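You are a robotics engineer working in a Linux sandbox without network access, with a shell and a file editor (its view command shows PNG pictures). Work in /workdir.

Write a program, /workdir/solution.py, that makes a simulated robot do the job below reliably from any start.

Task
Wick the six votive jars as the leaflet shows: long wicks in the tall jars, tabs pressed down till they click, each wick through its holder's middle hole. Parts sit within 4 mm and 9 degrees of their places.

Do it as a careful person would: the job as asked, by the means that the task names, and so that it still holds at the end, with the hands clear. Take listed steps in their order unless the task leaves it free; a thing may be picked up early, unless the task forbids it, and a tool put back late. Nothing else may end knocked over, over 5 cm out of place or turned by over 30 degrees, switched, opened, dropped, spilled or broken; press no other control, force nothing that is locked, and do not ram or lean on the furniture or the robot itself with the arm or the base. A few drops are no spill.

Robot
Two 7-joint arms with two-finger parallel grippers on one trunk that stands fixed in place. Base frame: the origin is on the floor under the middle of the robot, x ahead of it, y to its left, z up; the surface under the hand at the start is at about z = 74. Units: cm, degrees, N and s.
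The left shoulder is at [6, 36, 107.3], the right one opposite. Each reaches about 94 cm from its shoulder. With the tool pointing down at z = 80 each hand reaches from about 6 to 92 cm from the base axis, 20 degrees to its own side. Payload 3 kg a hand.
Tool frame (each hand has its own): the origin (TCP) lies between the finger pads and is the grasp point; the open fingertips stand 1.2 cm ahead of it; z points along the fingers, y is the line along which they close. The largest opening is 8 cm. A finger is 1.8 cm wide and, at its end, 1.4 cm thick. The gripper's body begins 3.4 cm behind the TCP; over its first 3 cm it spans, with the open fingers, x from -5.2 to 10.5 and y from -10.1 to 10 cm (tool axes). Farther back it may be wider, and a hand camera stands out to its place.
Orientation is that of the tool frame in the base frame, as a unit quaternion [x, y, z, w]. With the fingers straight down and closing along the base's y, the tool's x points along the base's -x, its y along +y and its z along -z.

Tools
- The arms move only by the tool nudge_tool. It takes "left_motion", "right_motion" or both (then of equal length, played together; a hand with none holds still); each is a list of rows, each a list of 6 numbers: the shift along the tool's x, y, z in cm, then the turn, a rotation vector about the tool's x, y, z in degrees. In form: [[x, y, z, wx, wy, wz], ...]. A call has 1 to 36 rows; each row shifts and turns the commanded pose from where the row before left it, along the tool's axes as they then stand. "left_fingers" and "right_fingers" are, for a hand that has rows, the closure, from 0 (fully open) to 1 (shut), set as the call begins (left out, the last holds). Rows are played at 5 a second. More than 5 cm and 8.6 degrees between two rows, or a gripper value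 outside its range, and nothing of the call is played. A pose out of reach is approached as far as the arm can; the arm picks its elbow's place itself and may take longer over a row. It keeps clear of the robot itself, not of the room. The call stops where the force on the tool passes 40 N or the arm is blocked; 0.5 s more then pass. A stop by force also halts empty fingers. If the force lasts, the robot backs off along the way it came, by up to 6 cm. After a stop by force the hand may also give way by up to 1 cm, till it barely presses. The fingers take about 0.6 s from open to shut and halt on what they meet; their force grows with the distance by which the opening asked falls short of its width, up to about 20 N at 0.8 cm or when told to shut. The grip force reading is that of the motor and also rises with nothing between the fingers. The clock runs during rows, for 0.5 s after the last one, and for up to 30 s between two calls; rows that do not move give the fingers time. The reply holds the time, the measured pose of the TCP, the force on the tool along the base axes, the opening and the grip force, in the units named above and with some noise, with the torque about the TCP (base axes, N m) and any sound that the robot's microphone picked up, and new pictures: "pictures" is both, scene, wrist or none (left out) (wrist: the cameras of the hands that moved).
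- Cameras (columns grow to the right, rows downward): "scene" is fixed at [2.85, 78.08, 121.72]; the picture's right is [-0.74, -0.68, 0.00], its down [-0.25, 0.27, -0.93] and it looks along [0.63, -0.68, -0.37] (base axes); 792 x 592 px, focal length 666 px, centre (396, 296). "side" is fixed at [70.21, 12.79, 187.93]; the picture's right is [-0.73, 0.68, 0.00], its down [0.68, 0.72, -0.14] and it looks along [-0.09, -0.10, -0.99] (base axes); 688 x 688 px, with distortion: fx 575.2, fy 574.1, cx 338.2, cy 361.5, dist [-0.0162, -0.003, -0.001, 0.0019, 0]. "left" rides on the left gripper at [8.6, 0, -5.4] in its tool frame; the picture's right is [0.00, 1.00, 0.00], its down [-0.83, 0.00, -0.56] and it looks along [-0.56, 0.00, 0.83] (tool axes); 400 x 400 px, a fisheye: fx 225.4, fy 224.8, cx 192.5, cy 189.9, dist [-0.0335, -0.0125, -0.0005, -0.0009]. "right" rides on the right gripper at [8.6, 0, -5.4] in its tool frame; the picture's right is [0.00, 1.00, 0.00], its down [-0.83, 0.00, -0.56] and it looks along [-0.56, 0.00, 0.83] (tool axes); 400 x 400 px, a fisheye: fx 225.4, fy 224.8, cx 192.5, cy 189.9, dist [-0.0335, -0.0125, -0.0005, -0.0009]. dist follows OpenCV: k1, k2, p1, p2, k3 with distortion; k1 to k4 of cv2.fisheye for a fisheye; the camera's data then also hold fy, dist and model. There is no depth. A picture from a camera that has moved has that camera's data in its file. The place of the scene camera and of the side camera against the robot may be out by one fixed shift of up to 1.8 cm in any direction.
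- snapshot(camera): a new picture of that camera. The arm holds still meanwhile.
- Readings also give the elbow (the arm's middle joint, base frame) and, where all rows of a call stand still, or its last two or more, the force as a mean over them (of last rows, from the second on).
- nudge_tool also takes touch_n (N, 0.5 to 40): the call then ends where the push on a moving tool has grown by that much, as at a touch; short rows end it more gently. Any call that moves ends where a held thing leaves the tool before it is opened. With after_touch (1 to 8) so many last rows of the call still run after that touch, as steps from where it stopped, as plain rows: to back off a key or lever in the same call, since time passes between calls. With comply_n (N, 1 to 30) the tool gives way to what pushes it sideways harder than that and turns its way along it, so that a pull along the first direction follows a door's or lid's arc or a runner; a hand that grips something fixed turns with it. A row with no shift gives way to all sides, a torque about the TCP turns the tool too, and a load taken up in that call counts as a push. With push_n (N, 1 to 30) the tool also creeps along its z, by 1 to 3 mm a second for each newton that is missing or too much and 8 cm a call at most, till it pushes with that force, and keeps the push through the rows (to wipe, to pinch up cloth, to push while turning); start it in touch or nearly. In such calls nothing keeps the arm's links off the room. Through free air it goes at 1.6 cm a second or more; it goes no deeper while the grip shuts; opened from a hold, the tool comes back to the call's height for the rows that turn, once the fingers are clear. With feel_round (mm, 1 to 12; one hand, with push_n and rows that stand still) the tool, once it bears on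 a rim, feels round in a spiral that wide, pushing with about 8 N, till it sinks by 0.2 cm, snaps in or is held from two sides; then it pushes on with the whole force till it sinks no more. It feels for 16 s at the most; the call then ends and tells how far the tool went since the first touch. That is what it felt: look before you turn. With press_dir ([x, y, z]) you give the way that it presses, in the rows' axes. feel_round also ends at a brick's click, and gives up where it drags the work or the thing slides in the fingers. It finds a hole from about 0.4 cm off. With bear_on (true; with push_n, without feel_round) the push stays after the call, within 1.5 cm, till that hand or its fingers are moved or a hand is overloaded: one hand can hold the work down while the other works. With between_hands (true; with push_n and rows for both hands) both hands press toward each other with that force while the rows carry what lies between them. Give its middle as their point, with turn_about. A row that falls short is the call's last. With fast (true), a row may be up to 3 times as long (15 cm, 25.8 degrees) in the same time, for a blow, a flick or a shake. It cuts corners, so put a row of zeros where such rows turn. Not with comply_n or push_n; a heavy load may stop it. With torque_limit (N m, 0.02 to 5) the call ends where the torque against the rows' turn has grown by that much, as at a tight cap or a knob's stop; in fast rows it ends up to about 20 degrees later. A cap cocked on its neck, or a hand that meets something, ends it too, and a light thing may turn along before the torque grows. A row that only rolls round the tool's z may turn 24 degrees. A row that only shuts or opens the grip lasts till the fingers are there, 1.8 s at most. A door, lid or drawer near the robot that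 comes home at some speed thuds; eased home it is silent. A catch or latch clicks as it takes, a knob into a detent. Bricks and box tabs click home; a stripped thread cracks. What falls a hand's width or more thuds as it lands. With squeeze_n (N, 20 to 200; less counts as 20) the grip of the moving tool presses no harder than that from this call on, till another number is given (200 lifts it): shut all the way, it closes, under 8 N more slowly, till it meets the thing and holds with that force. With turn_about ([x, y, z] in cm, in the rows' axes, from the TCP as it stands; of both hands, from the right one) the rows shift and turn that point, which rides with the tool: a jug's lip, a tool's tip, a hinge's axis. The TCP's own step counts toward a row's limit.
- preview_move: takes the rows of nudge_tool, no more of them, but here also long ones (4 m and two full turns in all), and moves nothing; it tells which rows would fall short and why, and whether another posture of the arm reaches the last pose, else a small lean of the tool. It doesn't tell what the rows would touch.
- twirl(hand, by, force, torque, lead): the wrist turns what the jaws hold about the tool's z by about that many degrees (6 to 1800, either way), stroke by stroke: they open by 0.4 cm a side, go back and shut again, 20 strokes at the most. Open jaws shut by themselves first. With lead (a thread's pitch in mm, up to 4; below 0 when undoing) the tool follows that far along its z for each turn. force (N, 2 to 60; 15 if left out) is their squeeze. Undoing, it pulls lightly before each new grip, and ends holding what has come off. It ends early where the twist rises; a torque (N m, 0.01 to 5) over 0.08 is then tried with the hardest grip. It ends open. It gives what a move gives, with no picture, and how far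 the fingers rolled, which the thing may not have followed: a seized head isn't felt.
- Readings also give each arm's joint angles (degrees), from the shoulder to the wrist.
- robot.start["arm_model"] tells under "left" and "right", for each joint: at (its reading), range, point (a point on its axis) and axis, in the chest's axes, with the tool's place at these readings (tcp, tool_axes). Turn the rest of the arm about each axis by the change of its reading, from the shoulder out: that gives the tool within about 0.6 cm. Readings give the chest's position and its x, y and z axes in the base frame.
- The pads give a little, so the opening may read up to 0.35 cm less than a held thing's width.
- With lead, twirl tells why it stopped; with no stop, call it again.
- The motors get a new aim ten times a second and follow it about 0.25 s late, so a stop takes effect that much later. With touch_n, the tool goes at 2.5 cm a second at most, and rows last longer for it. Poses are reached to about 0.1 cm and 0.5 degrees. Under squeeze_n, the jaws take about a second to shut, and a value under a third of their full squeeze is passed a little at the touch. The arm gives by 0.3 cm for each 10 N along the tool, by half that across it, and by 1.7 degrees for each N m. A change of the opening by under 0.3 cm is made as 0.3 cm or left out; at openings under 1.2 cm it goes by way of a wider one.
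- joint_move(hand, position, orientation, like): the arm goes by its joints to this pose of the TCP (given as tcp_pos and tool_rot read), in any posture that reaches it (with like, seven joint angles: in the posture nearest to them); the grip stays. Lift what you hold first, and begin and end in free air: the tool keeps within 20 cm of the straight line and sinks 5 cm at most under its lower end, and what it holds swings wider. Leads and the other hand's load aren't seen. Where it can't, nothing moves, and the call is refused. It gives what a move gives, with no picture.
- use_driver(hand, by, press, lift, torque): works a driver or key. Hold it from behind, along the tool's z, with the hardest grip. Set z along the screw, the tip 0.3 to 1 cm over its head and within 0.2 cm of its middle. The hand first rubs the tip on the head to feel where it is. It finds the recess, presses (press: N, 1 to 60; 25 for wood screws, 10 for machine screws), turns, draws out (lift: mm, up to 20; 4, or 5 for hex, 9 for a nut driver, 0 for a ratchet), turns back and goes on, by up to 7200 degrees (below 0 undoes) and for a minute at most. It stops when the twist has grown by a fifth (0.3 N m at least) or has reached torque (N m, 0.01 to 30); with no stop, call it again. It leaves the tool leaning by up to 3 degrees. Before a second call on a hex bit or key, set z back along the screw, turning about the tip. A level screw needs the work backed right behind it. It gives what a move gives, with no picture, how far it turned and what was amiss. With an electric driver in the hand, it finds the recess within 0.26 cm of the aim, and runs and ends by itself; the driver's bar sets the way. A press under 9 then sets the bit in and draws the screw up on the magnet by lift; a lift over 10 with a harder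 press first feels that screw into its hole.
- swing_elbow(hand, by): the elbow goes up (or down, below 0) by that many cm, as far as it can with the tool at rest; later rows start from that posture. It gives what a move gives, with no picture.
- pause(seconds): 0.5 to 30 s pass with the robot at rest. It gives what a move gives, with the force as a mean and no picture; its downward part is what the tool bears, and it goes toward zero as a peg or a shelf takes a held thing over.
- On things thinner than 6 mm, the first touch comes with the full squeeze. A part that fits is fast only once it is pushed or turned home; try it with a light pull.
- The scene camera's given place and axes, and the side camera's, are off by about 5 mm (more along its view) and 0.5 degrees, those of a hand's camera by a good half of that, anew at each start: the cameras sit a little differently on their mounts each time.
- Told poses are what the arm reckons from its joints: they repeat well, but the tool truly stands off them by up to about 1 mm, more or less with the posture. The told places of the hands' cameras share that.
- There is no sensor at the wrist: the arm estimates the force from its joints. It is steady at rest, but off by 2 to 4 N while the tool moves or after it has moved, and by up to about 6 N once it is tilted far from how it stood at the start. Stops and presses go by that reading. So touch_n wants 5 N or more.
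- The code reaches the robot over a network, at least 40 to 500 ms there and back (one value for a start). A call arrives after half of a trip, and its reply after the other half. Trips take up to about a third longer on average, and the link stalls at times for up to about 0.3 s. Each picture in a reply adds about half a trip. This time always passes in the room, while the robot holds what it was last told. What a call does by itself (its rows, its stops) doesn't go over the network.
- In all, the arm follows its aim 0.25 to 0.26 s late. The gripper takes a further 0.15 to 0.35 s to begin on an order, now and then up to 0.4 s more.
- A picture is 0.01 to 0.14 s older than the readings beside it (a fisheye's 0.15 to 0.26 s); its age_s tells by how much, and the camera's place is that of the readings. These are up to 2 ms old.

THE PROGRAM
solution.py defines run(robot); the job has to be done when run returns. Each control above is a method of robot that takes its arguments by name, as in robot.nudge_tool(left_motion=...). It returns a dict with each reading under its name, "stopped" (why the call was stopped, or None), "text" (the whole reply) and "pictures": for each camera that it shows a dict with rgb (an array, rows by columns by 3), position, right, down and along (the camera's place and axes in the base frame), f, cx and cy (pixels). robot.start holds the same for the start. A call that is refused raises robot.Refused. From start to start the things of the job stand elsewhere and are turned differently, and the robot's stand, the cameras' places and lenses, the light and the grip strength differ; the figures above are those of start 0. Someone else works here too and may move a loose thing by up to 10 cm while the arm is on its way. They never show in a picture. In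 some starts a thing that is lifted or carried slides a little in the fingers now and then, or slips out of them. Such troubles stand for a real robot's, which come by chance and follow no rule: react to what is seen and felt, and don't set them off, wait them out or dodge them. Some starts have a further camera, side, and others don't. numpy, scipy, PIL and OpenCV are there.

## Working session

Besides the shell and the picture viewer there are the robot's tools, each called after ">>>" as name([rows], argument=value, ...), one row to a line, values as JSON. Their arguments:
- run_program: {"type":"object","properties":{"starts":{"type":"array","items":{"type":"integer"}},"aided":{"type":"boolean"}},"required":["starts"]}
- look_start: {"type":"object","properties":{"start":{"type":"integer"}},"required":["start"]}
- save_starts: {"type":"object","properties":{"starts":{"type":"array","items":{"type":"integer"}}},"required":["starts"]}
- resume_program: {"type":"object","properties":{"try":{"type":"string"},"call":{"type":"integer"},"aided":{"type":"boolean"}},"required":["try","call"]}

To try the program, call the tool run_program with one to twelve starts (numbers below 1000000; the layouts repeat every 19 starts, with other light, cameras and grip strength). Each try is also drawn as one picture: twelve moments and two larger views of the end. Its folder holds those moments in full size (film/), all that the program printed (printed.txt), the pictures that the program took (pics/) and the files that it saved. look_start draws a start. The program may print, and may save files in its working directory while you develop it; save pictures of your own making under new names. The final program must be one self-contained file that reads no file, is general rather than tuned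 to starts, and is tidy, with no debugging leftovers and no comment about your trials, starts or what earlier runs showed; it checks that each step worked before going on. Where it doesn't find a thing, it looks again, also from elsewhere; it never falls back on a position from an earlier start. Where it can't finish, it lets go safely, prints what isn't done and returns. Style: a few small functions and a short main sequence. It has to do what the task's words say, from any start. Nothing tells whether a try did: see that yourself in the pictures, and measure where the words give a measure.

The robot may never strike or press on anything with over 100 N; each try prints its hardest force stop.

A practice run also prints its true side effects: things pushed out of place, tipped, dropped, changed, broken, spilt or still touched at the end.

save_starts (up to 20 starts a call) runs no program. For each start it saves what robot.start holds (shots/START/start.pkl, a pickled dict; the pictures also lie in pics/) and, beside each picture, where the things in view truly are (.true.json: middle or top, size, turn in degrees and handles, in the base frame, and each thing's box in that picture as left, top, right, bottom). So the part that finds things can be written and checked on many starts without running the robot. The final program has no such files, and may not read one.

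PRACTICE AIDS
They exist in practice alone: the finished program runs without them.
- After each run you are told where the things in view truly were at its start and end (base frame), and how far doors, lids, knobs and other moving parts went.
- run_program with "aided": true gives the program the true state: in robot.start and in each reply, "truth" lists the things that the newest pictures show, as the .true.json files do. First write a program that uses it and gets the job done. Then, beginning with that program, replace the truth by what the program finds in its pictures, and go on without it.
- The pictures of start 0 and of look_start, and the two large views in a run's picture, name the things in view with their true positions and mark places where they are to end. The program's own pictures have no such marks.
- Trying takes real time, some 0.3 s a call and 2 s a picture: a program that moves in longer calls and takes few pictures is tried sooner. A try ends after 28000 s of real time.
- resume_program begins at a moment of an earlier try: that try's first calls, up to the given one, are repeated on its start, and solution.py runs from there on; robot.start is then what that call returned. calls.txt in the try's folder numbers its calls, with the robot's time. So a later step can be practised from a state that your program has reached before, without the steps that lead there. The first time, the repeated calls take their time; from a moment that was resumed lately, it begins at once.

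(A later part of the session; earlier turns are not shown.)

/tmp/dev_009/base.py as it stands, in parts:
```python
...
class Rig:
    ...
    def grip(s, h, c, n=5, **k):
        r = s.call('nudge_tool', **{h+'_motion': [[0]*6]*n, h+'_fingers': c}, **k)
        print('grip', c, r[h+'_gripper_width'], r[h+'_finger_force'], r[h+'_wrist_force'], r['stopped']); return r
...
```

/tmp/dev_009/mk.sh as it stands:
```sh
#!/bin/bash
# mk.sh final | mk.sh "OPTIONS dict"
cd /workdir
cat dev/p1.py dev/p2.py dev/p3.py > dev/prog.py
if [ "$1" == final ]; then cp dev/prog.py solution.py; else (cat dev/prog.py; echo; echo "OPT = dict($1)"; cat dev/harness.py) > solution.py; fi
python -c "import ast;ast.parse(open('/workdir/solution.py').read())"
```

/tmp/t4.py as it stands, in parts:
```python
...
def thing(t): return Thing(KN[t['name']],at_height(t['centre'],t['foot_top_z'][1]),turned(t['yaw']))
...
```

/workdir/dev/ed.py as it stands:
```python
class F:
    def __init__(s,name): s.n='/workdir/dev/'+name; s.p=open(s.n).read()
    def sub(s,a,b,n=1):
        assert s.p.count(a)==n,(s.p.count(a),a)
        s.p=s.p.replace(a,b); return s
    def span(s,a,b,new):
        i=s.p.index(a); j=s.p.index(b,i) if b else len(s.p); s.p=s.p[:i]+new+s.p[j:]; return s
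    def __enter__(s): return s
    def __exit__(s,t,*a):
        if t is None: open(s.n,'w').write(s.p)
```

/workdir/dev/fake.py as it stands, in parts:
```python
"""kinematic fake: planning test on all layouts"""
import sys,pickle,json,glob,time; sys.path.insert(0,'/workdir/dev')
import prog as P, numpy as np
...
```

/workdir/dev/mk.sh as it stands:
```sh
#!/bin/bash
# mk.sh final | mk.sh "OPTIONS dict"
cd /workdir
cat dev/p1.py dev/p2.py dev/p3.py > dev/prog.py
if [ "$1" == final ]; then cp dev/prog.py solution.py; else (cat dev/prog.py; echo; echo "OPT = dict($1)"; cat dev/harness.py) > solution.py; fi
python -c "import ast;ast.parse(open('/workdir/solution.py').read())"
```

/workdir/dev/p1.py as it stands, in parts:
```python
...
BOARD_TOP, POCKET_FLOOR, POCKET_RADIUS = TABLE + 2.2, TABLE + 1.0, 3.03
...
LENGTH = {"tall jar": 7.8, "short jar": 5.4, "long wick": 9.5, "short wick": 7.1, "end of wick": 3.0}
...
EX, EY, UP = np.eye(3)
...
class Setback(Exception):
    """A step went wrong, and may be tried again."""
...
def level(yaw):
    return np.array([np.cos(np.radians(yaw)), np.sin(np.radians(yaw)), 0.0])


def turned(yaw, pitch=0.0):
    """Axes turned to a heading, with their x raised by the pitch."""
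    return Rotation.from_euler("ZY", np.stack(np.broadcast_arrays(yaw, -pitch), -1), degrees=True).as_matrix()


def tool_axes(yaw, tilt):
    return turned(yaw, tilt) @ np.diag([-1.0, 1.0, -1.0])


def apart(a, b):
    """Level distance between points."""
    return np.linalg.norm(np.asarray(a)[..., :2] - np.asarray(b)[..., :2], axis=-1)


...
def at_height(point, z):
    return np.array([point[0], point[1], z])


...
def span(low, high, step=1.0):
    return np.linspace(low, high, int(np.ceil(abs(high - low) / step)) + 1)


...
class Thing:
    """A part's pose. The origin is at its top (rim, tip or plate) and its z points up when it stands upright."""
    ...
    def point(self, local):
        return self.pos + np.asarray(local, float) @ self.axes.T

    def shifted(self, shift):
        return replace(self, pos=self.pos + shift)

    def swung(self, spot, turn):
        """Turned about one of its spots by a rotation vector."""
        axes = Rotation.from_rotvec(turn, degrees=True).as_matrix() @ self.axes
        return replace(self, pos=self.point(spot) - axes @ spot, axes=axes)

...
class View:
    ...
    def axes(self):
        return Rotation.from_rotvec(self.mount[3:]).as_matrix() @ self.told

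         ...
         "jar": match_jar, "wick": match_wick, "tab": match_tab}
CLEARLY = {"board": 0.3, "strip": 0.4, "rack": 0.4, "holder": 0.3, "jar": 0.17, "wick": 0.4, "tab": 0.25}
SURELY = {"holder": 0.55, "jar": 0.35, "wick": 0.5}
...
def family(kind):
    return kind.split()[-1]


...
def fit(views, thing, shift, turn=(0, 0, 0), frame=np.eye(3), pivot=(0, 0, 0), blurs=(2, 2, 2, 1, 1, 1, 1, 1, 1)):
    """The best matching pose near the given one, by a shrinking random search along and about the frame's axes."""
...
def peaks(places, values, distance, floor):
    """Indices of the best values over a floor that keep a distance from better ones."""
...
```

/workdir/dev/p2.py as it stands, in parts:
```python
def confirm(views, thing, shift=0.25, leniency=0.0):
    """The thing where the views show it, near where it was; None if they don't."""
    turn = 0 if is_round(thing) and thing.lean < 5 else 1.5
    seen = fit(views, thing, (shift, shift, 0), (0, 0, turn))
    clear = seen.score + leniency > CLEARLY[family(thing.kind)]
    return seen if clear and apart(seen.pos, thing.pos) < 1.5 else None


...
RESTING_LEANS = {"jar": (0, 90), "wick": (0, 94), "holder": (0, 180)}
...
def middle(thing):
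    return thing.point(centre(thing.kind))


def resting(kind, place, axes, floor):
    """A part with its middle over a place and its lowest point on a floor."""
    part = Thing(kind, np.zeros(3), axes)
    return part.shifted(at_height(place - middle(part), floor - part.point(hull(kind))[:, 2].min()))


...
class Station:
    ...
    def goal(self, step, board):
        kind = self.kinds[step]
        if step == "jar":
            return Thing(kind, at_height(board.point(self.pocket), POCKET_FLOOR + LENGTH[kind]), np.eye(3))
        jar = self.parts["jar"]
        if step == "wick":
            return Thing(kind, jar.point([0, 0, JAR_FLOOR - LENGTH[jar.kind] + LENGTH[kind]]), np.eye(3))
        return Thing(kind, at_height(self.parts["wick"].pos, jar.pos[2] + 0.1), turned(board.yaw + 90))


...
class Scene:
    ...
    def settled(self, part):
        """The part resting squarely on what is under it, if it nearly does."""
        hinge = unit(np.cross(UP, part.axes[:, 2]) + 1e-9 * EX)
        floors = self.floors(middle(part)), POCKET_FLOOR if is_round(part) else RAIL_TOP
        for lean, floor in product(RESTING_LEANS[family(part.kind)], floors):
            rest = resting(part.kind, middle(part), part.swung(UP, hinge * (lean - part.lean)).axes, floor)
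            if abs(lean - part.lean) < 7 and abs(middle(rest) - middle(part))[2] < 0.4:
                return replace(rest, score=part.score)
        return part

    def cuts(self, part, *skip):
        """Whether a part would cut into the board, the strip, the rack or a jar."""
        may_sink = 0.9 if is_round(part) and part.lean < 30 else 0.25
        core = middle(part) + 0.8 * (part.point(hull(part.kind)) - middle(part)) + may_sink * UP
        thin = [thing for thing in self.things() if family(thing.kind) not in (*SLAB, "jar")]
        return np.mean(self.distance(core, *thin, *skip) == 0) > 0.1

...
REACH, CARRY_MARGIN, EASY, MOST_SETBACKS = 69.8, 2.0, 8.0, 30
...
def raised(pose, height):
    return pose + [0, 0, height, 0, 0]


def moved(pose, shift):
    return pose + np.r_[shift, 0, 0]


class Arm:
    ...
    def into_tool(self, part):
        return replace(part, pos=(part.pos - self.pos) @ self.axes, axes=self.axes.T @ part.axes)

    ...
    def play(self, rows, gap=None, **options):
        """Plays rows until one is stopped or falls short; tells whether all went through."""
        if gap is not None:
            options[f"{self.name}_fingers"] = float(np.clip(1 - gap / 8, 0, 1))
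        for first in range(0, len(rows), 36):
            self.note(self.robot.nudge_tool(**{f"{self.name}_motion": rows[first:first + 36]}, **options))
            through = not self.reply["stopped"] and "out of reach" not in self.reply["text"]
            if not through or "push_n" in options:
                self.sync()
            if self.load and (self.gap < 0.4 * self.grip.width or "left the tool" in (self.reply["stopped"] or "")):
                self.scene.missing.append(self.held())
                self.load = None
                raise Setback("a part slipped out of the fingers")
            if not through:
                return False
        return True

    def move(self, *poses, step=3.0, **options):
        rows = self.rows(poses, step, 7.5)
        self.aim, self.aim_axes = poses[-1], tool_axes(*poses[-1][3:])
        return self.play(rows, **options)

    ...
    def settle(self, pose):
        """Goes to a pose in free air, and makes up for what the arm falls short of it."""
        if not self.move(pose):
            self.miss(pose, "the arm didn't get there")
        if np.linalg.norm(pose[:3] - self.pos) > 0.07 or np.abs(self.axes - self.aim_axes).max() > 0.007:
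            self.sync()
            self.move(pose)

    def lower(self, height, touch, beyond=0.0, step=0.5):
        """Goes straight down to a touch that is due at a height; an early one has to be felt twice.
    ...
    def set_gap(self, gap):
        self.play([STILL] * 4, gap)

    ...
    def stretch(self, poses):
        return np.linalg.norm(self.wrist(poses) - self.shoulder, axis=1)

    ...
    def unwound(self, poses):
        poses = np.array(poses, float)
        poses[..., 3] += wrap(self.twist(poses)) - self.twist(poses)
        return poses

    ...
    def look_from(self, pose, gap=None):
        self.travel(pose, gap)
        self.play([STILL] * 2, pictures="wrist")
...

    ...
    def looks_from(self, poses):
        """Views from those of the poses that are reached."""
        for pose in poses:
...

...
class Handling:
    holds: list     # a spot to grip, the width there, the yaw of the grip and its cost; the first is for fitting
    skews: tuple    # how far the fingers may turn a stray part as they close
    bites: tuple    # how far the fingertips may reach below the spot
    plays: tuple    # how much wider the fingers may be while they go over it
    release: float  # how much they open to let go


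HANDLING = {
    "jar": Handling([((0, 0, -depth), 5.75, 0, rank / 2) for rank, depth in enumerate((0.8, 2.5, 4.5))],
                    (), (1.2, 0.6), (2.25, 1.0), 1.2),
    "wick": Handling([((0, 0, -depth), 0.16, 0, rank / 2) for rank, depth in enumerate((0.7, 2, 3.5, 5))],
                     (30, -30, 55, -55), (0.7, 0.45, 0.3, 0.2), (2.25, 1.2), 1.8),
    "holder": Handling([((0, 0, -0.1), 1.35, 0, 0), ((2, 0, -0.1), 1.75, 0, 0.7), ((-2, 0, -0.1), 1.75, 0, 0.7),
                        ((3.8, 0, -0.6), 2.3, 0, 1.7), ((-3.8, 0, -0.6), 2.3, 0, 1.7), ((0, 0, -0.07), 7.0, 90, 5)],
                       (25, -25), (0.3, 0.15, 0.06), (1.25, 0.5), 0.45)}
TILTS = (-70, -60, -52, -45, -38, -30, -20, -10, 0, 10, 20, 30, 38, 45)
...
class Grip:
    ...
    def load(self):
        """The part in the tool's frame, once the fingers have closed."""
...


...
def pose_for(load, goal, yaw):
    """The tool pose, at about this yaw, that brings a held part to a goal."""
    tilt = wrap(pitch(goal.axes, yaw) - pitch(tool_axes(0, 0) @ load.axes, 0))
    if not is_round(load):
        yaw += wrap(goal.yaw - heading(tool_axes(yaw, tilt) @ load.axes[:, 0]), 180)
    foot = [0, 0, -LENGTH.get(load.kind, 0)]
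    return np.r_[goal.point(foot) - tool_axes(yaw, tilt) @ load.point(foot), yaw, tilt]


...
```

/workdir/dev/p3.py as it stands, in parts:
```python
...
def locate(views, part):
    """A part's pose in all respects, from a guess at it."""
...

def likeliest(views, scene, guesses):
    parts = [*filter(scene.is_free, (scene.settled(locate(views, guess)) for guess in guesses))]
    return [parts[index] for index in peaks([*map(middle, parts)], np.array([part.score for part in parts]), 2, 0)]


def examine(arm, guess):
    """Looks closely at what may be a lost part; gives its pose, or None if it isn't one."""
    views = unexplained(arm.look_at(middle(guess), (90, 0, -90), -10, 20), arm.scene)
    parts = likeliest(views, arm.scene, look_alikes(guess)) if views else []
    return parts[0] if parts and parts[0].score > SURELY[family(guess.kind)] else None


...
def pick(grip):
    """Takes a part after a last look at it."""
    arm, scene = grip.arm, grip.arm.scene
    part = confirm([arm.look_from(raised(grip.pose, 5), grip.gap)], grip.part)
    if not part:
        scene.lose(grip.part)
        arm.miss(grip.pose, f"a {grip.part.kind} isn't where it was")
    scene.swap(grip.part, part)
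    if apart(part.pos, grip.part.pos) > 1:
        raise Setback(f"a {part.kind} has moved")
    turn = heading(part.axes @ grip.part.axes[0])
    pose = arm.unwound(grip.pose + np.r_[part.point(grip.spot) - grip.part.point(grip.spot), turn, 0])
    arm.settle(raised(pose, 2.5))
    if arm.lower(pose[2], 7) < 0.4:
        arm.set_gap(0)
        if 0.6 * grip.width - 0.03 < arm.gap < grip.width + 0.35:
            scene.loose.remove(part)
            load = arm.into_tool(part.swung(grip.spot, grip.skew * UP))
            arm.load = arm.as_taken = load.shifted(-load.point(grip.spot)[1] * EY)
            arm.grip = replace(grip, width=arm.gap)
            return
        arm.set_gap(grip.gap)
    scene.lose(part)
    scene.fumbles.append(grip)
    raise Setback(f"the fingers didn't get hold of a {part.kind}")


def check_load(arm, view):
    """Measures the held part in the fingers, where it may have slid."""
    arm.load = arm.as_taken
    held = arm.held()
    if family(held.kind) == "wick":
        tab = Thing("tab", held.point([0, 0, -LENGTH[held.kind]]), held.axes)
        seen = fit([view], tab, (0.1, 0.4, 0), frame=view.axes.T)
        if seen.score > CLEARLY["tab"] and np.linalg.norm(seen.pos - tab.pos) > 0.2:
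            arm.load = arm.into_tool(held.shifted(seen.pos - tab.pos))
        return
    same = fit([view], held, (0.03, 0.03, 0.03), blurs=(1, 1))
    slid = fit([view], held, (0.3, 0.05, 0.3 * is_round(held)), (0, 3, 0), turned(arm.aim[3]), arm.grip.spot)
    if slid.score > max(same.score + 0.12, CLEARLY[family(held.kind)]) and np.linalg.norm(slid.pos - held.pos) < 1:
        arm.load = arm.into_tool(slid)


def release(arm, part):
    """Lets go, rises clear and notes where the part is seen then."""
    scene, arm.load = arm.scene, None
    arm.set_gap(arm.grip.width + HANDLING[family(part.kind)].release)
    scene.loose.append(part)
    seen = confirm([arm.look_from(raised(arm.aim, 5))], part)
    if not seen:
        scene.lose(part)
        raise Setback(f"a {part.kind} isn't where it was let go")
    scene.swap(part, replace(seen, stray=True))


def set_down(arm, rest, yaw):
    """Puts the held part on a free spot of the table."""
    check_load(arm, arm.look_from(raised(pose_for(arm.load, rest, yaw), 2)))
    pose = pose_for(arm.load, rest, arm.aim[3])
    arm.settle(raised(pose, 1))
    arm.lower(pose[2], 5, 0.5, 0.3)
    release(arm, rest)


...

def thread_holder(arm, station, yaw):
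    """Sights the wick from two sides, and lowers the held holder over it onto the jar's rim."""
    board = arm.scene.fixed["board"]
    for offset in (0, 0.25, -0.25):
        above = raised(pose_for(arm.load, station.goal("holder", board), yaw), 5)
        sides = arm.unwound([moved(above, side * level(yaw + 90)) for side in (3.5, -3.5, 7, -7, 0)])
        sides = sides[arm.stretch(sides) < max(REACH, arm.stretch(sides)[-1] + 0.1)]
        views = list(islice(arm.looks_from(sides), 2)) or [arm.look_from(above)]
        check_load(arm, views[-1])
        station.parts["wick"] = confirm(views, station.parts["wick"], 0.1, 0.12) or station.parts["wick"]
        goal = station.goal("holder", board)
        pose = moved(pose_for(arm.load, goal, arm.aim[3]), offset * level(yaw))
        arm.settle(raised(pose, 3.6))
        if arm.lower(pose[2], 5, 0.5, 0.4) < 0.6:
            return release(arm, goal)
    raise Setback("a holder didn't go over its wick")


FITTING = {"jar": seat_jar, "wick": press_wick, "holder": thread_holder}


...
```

```bash
cd /workdir/dev && cp p1.py p2.py p3.py bak/ && cat > /tmp/e31.py <<'E'
import sys; sys.path.insert(0,'/workdir/dev')
from ed import F
with F('p1.py') as f:
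    f.sub('"rack": 0.4, "holder": 0.3,','"rack": 0.4, "holder": 0.22,')
with F('p2.py') as f:
    f.span('        for lean, floor in product(RESTING_LEANS','    def cuts(','''        options = [resting(part.kind, middle(part), part.swung(UP, hinge * (lean - part.lean)).axes, floor)
                   for lean, floor in product(RESTING_LEANS[family(part.kind)], floors) if abs(lean - part.lean) < 7]
        gaps = [abs(middle(rest) - middle(part))[2] for rest in options]
        return replace(options[np.argmin(gaps)], score=part.score) if min(gaps, default=1) < 0.35 else part

''')
    f.sub('''        return Thing(kind, at_height(self.parts["wick"].pos, jar.pos[2] + 0.1), turned(board.yaw + 90))''',
          '''        return Thing(kind, at_height((jar.pos + self.parts["wick"].pos) / 2, jar.pos[2] + 0.1), turned(board.yaw + 90))''')
    f.sub('''                self.load = None
                raise Setback("a part slipped''','''                self.load = None
                self.set_gap(1.6)
                raise Setback("a part slipped''')
    f.sub('''    release: float  # how much they open to let go
''','''    release: float  # how much they open to let go
    drop: float     # how far over its place they do so, which keeps them out of a jar's mouth
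''')
    f.sub('(2.25, 1.0), 1.2),','(2.25, 1.0), 1.2, 0),')
    f.sub('(2.25, 1.2), 1.8),','(2.25, 1.2), 1.8, 0),')
    f.sub('((0, 0, -0.07), 7.0, 90, 5)]','((0, 0, 0.18), 7.0, 90, 5)]')
    f.sub('(25, -25), (0.3, 0.15, 0.06), (1.25, 0.5), 0.45)}','(25, -25), (0.55, 0.3, 0.15, 0.06), (1.25, 0.5), 0.6, 0.6)}')
    f.sub('''    foot = [0, 0, -LENGTH.get(load.kind, 0)]
    return np.r_[goal.point(foot) - tool_axes(yaw, tilt) @ load.point(foot), yaw, tilt]
''','''    foot, drop = [0, 0, -LENGTH.get(load.kind, 0)], HANDLING[family(load.kind)].drop
    return np.r_[goal.point(foot) - tool_axes(yaw, tilt) @ load.point(foot) + drop * UP, yaw, tilt]
''')
    f.sub('"""The tool pose, at about this yaw, that brings a held part to a goal."""','"""The tool pose, at about this yaw, from which a held part is let go at a goal."""')
with F('p3.py') as f:
    f.span('def likeliest(','def examine(','''def likeliest(views, scene, guesses):
    """The parts that guesses lead to, the best first; a holder on a jar hardly stands out, and gets an allowance."""
    parts = [*filter(scene.is_free, (scene.settled(locate(views, guess)) for guess in guesses))]
    parts = [replace(part, score=part.score + 0.2) if part.kind == "holder" and part.lean < 6
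             and part.pos[2] > POCKET_FLOOR + LENGTH["short jar"] - 0.5 else part for part in parts]
    return [parts[index] for index in peaks([*map(middle, parts)], np.array([part.score for part in parts]), 2, 0)]


''')
    f.sub('''    if arm.lower(pose[2], 7) < 0.4:
''','''    deeper = 0.3 * any(apart(part.pos, failed.part.pos) < 2 for failed in scene.fumbles)
    if arm.lower(pose[2], 7, deeper) < 0.5:
''')
    f.span('def check_load(','def release(','''def check_load(arm, view):
    """Measures the held part in the fingers, where it may have slid."""
    arm.load = arm.as_taken
    held, frame = arm.held(), turned(arm.aim[3])
    if held.kind == "holder":
        seen = fit([view], held, (0, 0.1, 0), frame=frame)
        sure = seen.score > 0.35 and apart(seen.pos, held.pos) < 0.25
    elif family(held.kind) == "jar":
        seen = fit([view], held, (0.3, 0.05, 0.3), (0, 3, 0), frame, arm.grip.spot)
        unmoved = fit([view], held, (0.03, 0.03, 0.03), blurs=(1, 1))
        sure = seen.score > max(unmoved.score + 0.12, CLEARLY["jar"]) and np.linalg.norm(seen.pos - held.pos) < 1
    else:
        foot = Thing("tab", held.point([0, 0, -LENGTH[held.kind]]), held.axes)
        tab = fit([view], foot, (0.1, 0.4, 0), frame=view.axes.T)
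        seen = held.shifted(tab.pos - foot.pos)
        sure = tab.score > CLEARLY["tab"] and np.linalg.norm(tab.pos - foot.pos) > 0.2
    if sure:
        arm.load = arm.into_tool(seen)


''')
    f.sub('''    arm.lower(pose[2], 5, 0.5, 0.3)
''','''    arm.lower(pose[2], 5, 0.5 + HANDLING[family(rest.kind)].drop, 0.3)
''')
    f.span('def thread_holder(','FITTING =','''def thread_holder(arm, station, yaw):
    """Sights the wick and the jar from two sides, and lowers the held holder over the wick onto the rim."""
    board = arm.scene.fixed["board"]
    above = raised(pose_for(arm.load, station.goal("holder", board), yaw), 4.4)
    sides = arm.unwound([moved(above, side * level(yaw + 90)) for side in (3.5, -3.5, 7, -7, 0)])
    sides = sides[arm.stretch(sides) < max(REACH, arm.stretch(sides)[-1] + 0.1)]
    views = list(islice(arm.looks_from(sides), 2)) or [arm.look_from(above)]
    check_load(arm, views[-1])
    station.parts = {step: confirm(views, part, 0.1, 0.2) or part for step, part in station.parts.items()}
    goal = station.goal("holder", board)
    pose = pose_for(arm.load, goal, arm.aim[3])
    for offset in (0, 0.25, -0.25):
        arm.settle(moved(pose, offset * level(yaw) + 3 * UP))
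        if arm.lower(pose[2], 5, step=0.4) < 0.5:
            return release(arm, goal)
        arm.move(raised(arm.aim, 1))
    raise Setback("a holder didn't go over its wick")


''')
with F('p2.py') as f:
    f.sub('''    clear = seen.score + leniency > CLEARLY[family(thing.kind)]
''','''    clear = seen.score > (1 - leniency) * CLEARLY[family(thing.kind)]
''')
with F('p3.py') as f:
    f.sub('confirm(views, part, 0.1, 0.2)','confirm(views, part, 0.1, 0.25)')
E
python /tmp/e31.py && ./mk.sh final && cd .. && (python dev/fake.py 0 1 3 10 13 > /tmp/f0 2>&1 & python dev/fake.py 14 15 11 17 18 >/tmp/f1 2>&1; wait; cat /tmp/f0 /tmp/f1 | sed -E 's/^([0-9]+ left [0-9]+).* (([^ ]+ ){9})$/\1 ... \2/')
```

```text
0 left 0 ... R15>45 R15>45 R0/10>45 L22>-82 R22>98 R22>98 R22>98 R22>98 R22>98 
1 left 0 ... R30>60 R15>60 R15/20>45 L24>-84 R24>96 R24>96 R24>96 R24>96 R24>96 
3 left 0 ... R15/30>45 R15/10>45 R15/10>45 L11>-9 L11>-9 L11>-9 L11>-9 R11>-9 R11/20>-9 
10 left 0 ... 68. -24.]l0t0 L-45/38>-45 L-20>-93 L-20>-93 L-20>-93 L-20>-93 L-20>-93 R-20>87 
13 left 0 18s L15/10>-15 L30/10>-45 R15>45 R30/20>45 L-30/38>-30 R15/10>45 R15 DOWN[72.  4.]l0t0 L-30>-15 R15 DOWN[72.  4.]l0t0 L-30>-15 L12>-84 L12>-84 L12>-84 L12>-84 L12/10>-84 R12>96 
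14 left 0 16s L-30/10>-30 R30>45 L-30/10>-30 R30>60 R15>45 L-30/20>-15 L-17>-91 L-17>-91 L-17>-91 L-17>-91 L-17>-91 L73[0.18] DOWN[66.  0.]l0t0 R45>89 
15 left 0 ... R15/30>45 R15/10>45 R15>30 L0>-1 L0>-1 L-0/10>-1 R0/10>-1 R0/10>-1 R0>-1 
11 left 0 ... R15/20>45 R15>45 R15>45 L-3>-4 L-3>-4 L-3>-4 L-3>-4 L-3>-4 L-3/20>-4 
17 left 0 ... L-45/10>-15 R15>45 R15>45 L-0>-1 L0>-1 L-0>-1 L0>-1 L-0>-1 L0/10>-1 
18 left 0 ... L-30>-15 L-30/10>-15 L-30/10>-15 L3>-87 L3>-87 L3>-87 L3>-87 R3>93 L3/10>-87 
```

```bash
cd /workdir/dev && ./mk.sh "calls=800,wall=2400"
```

```text
(no output)
```

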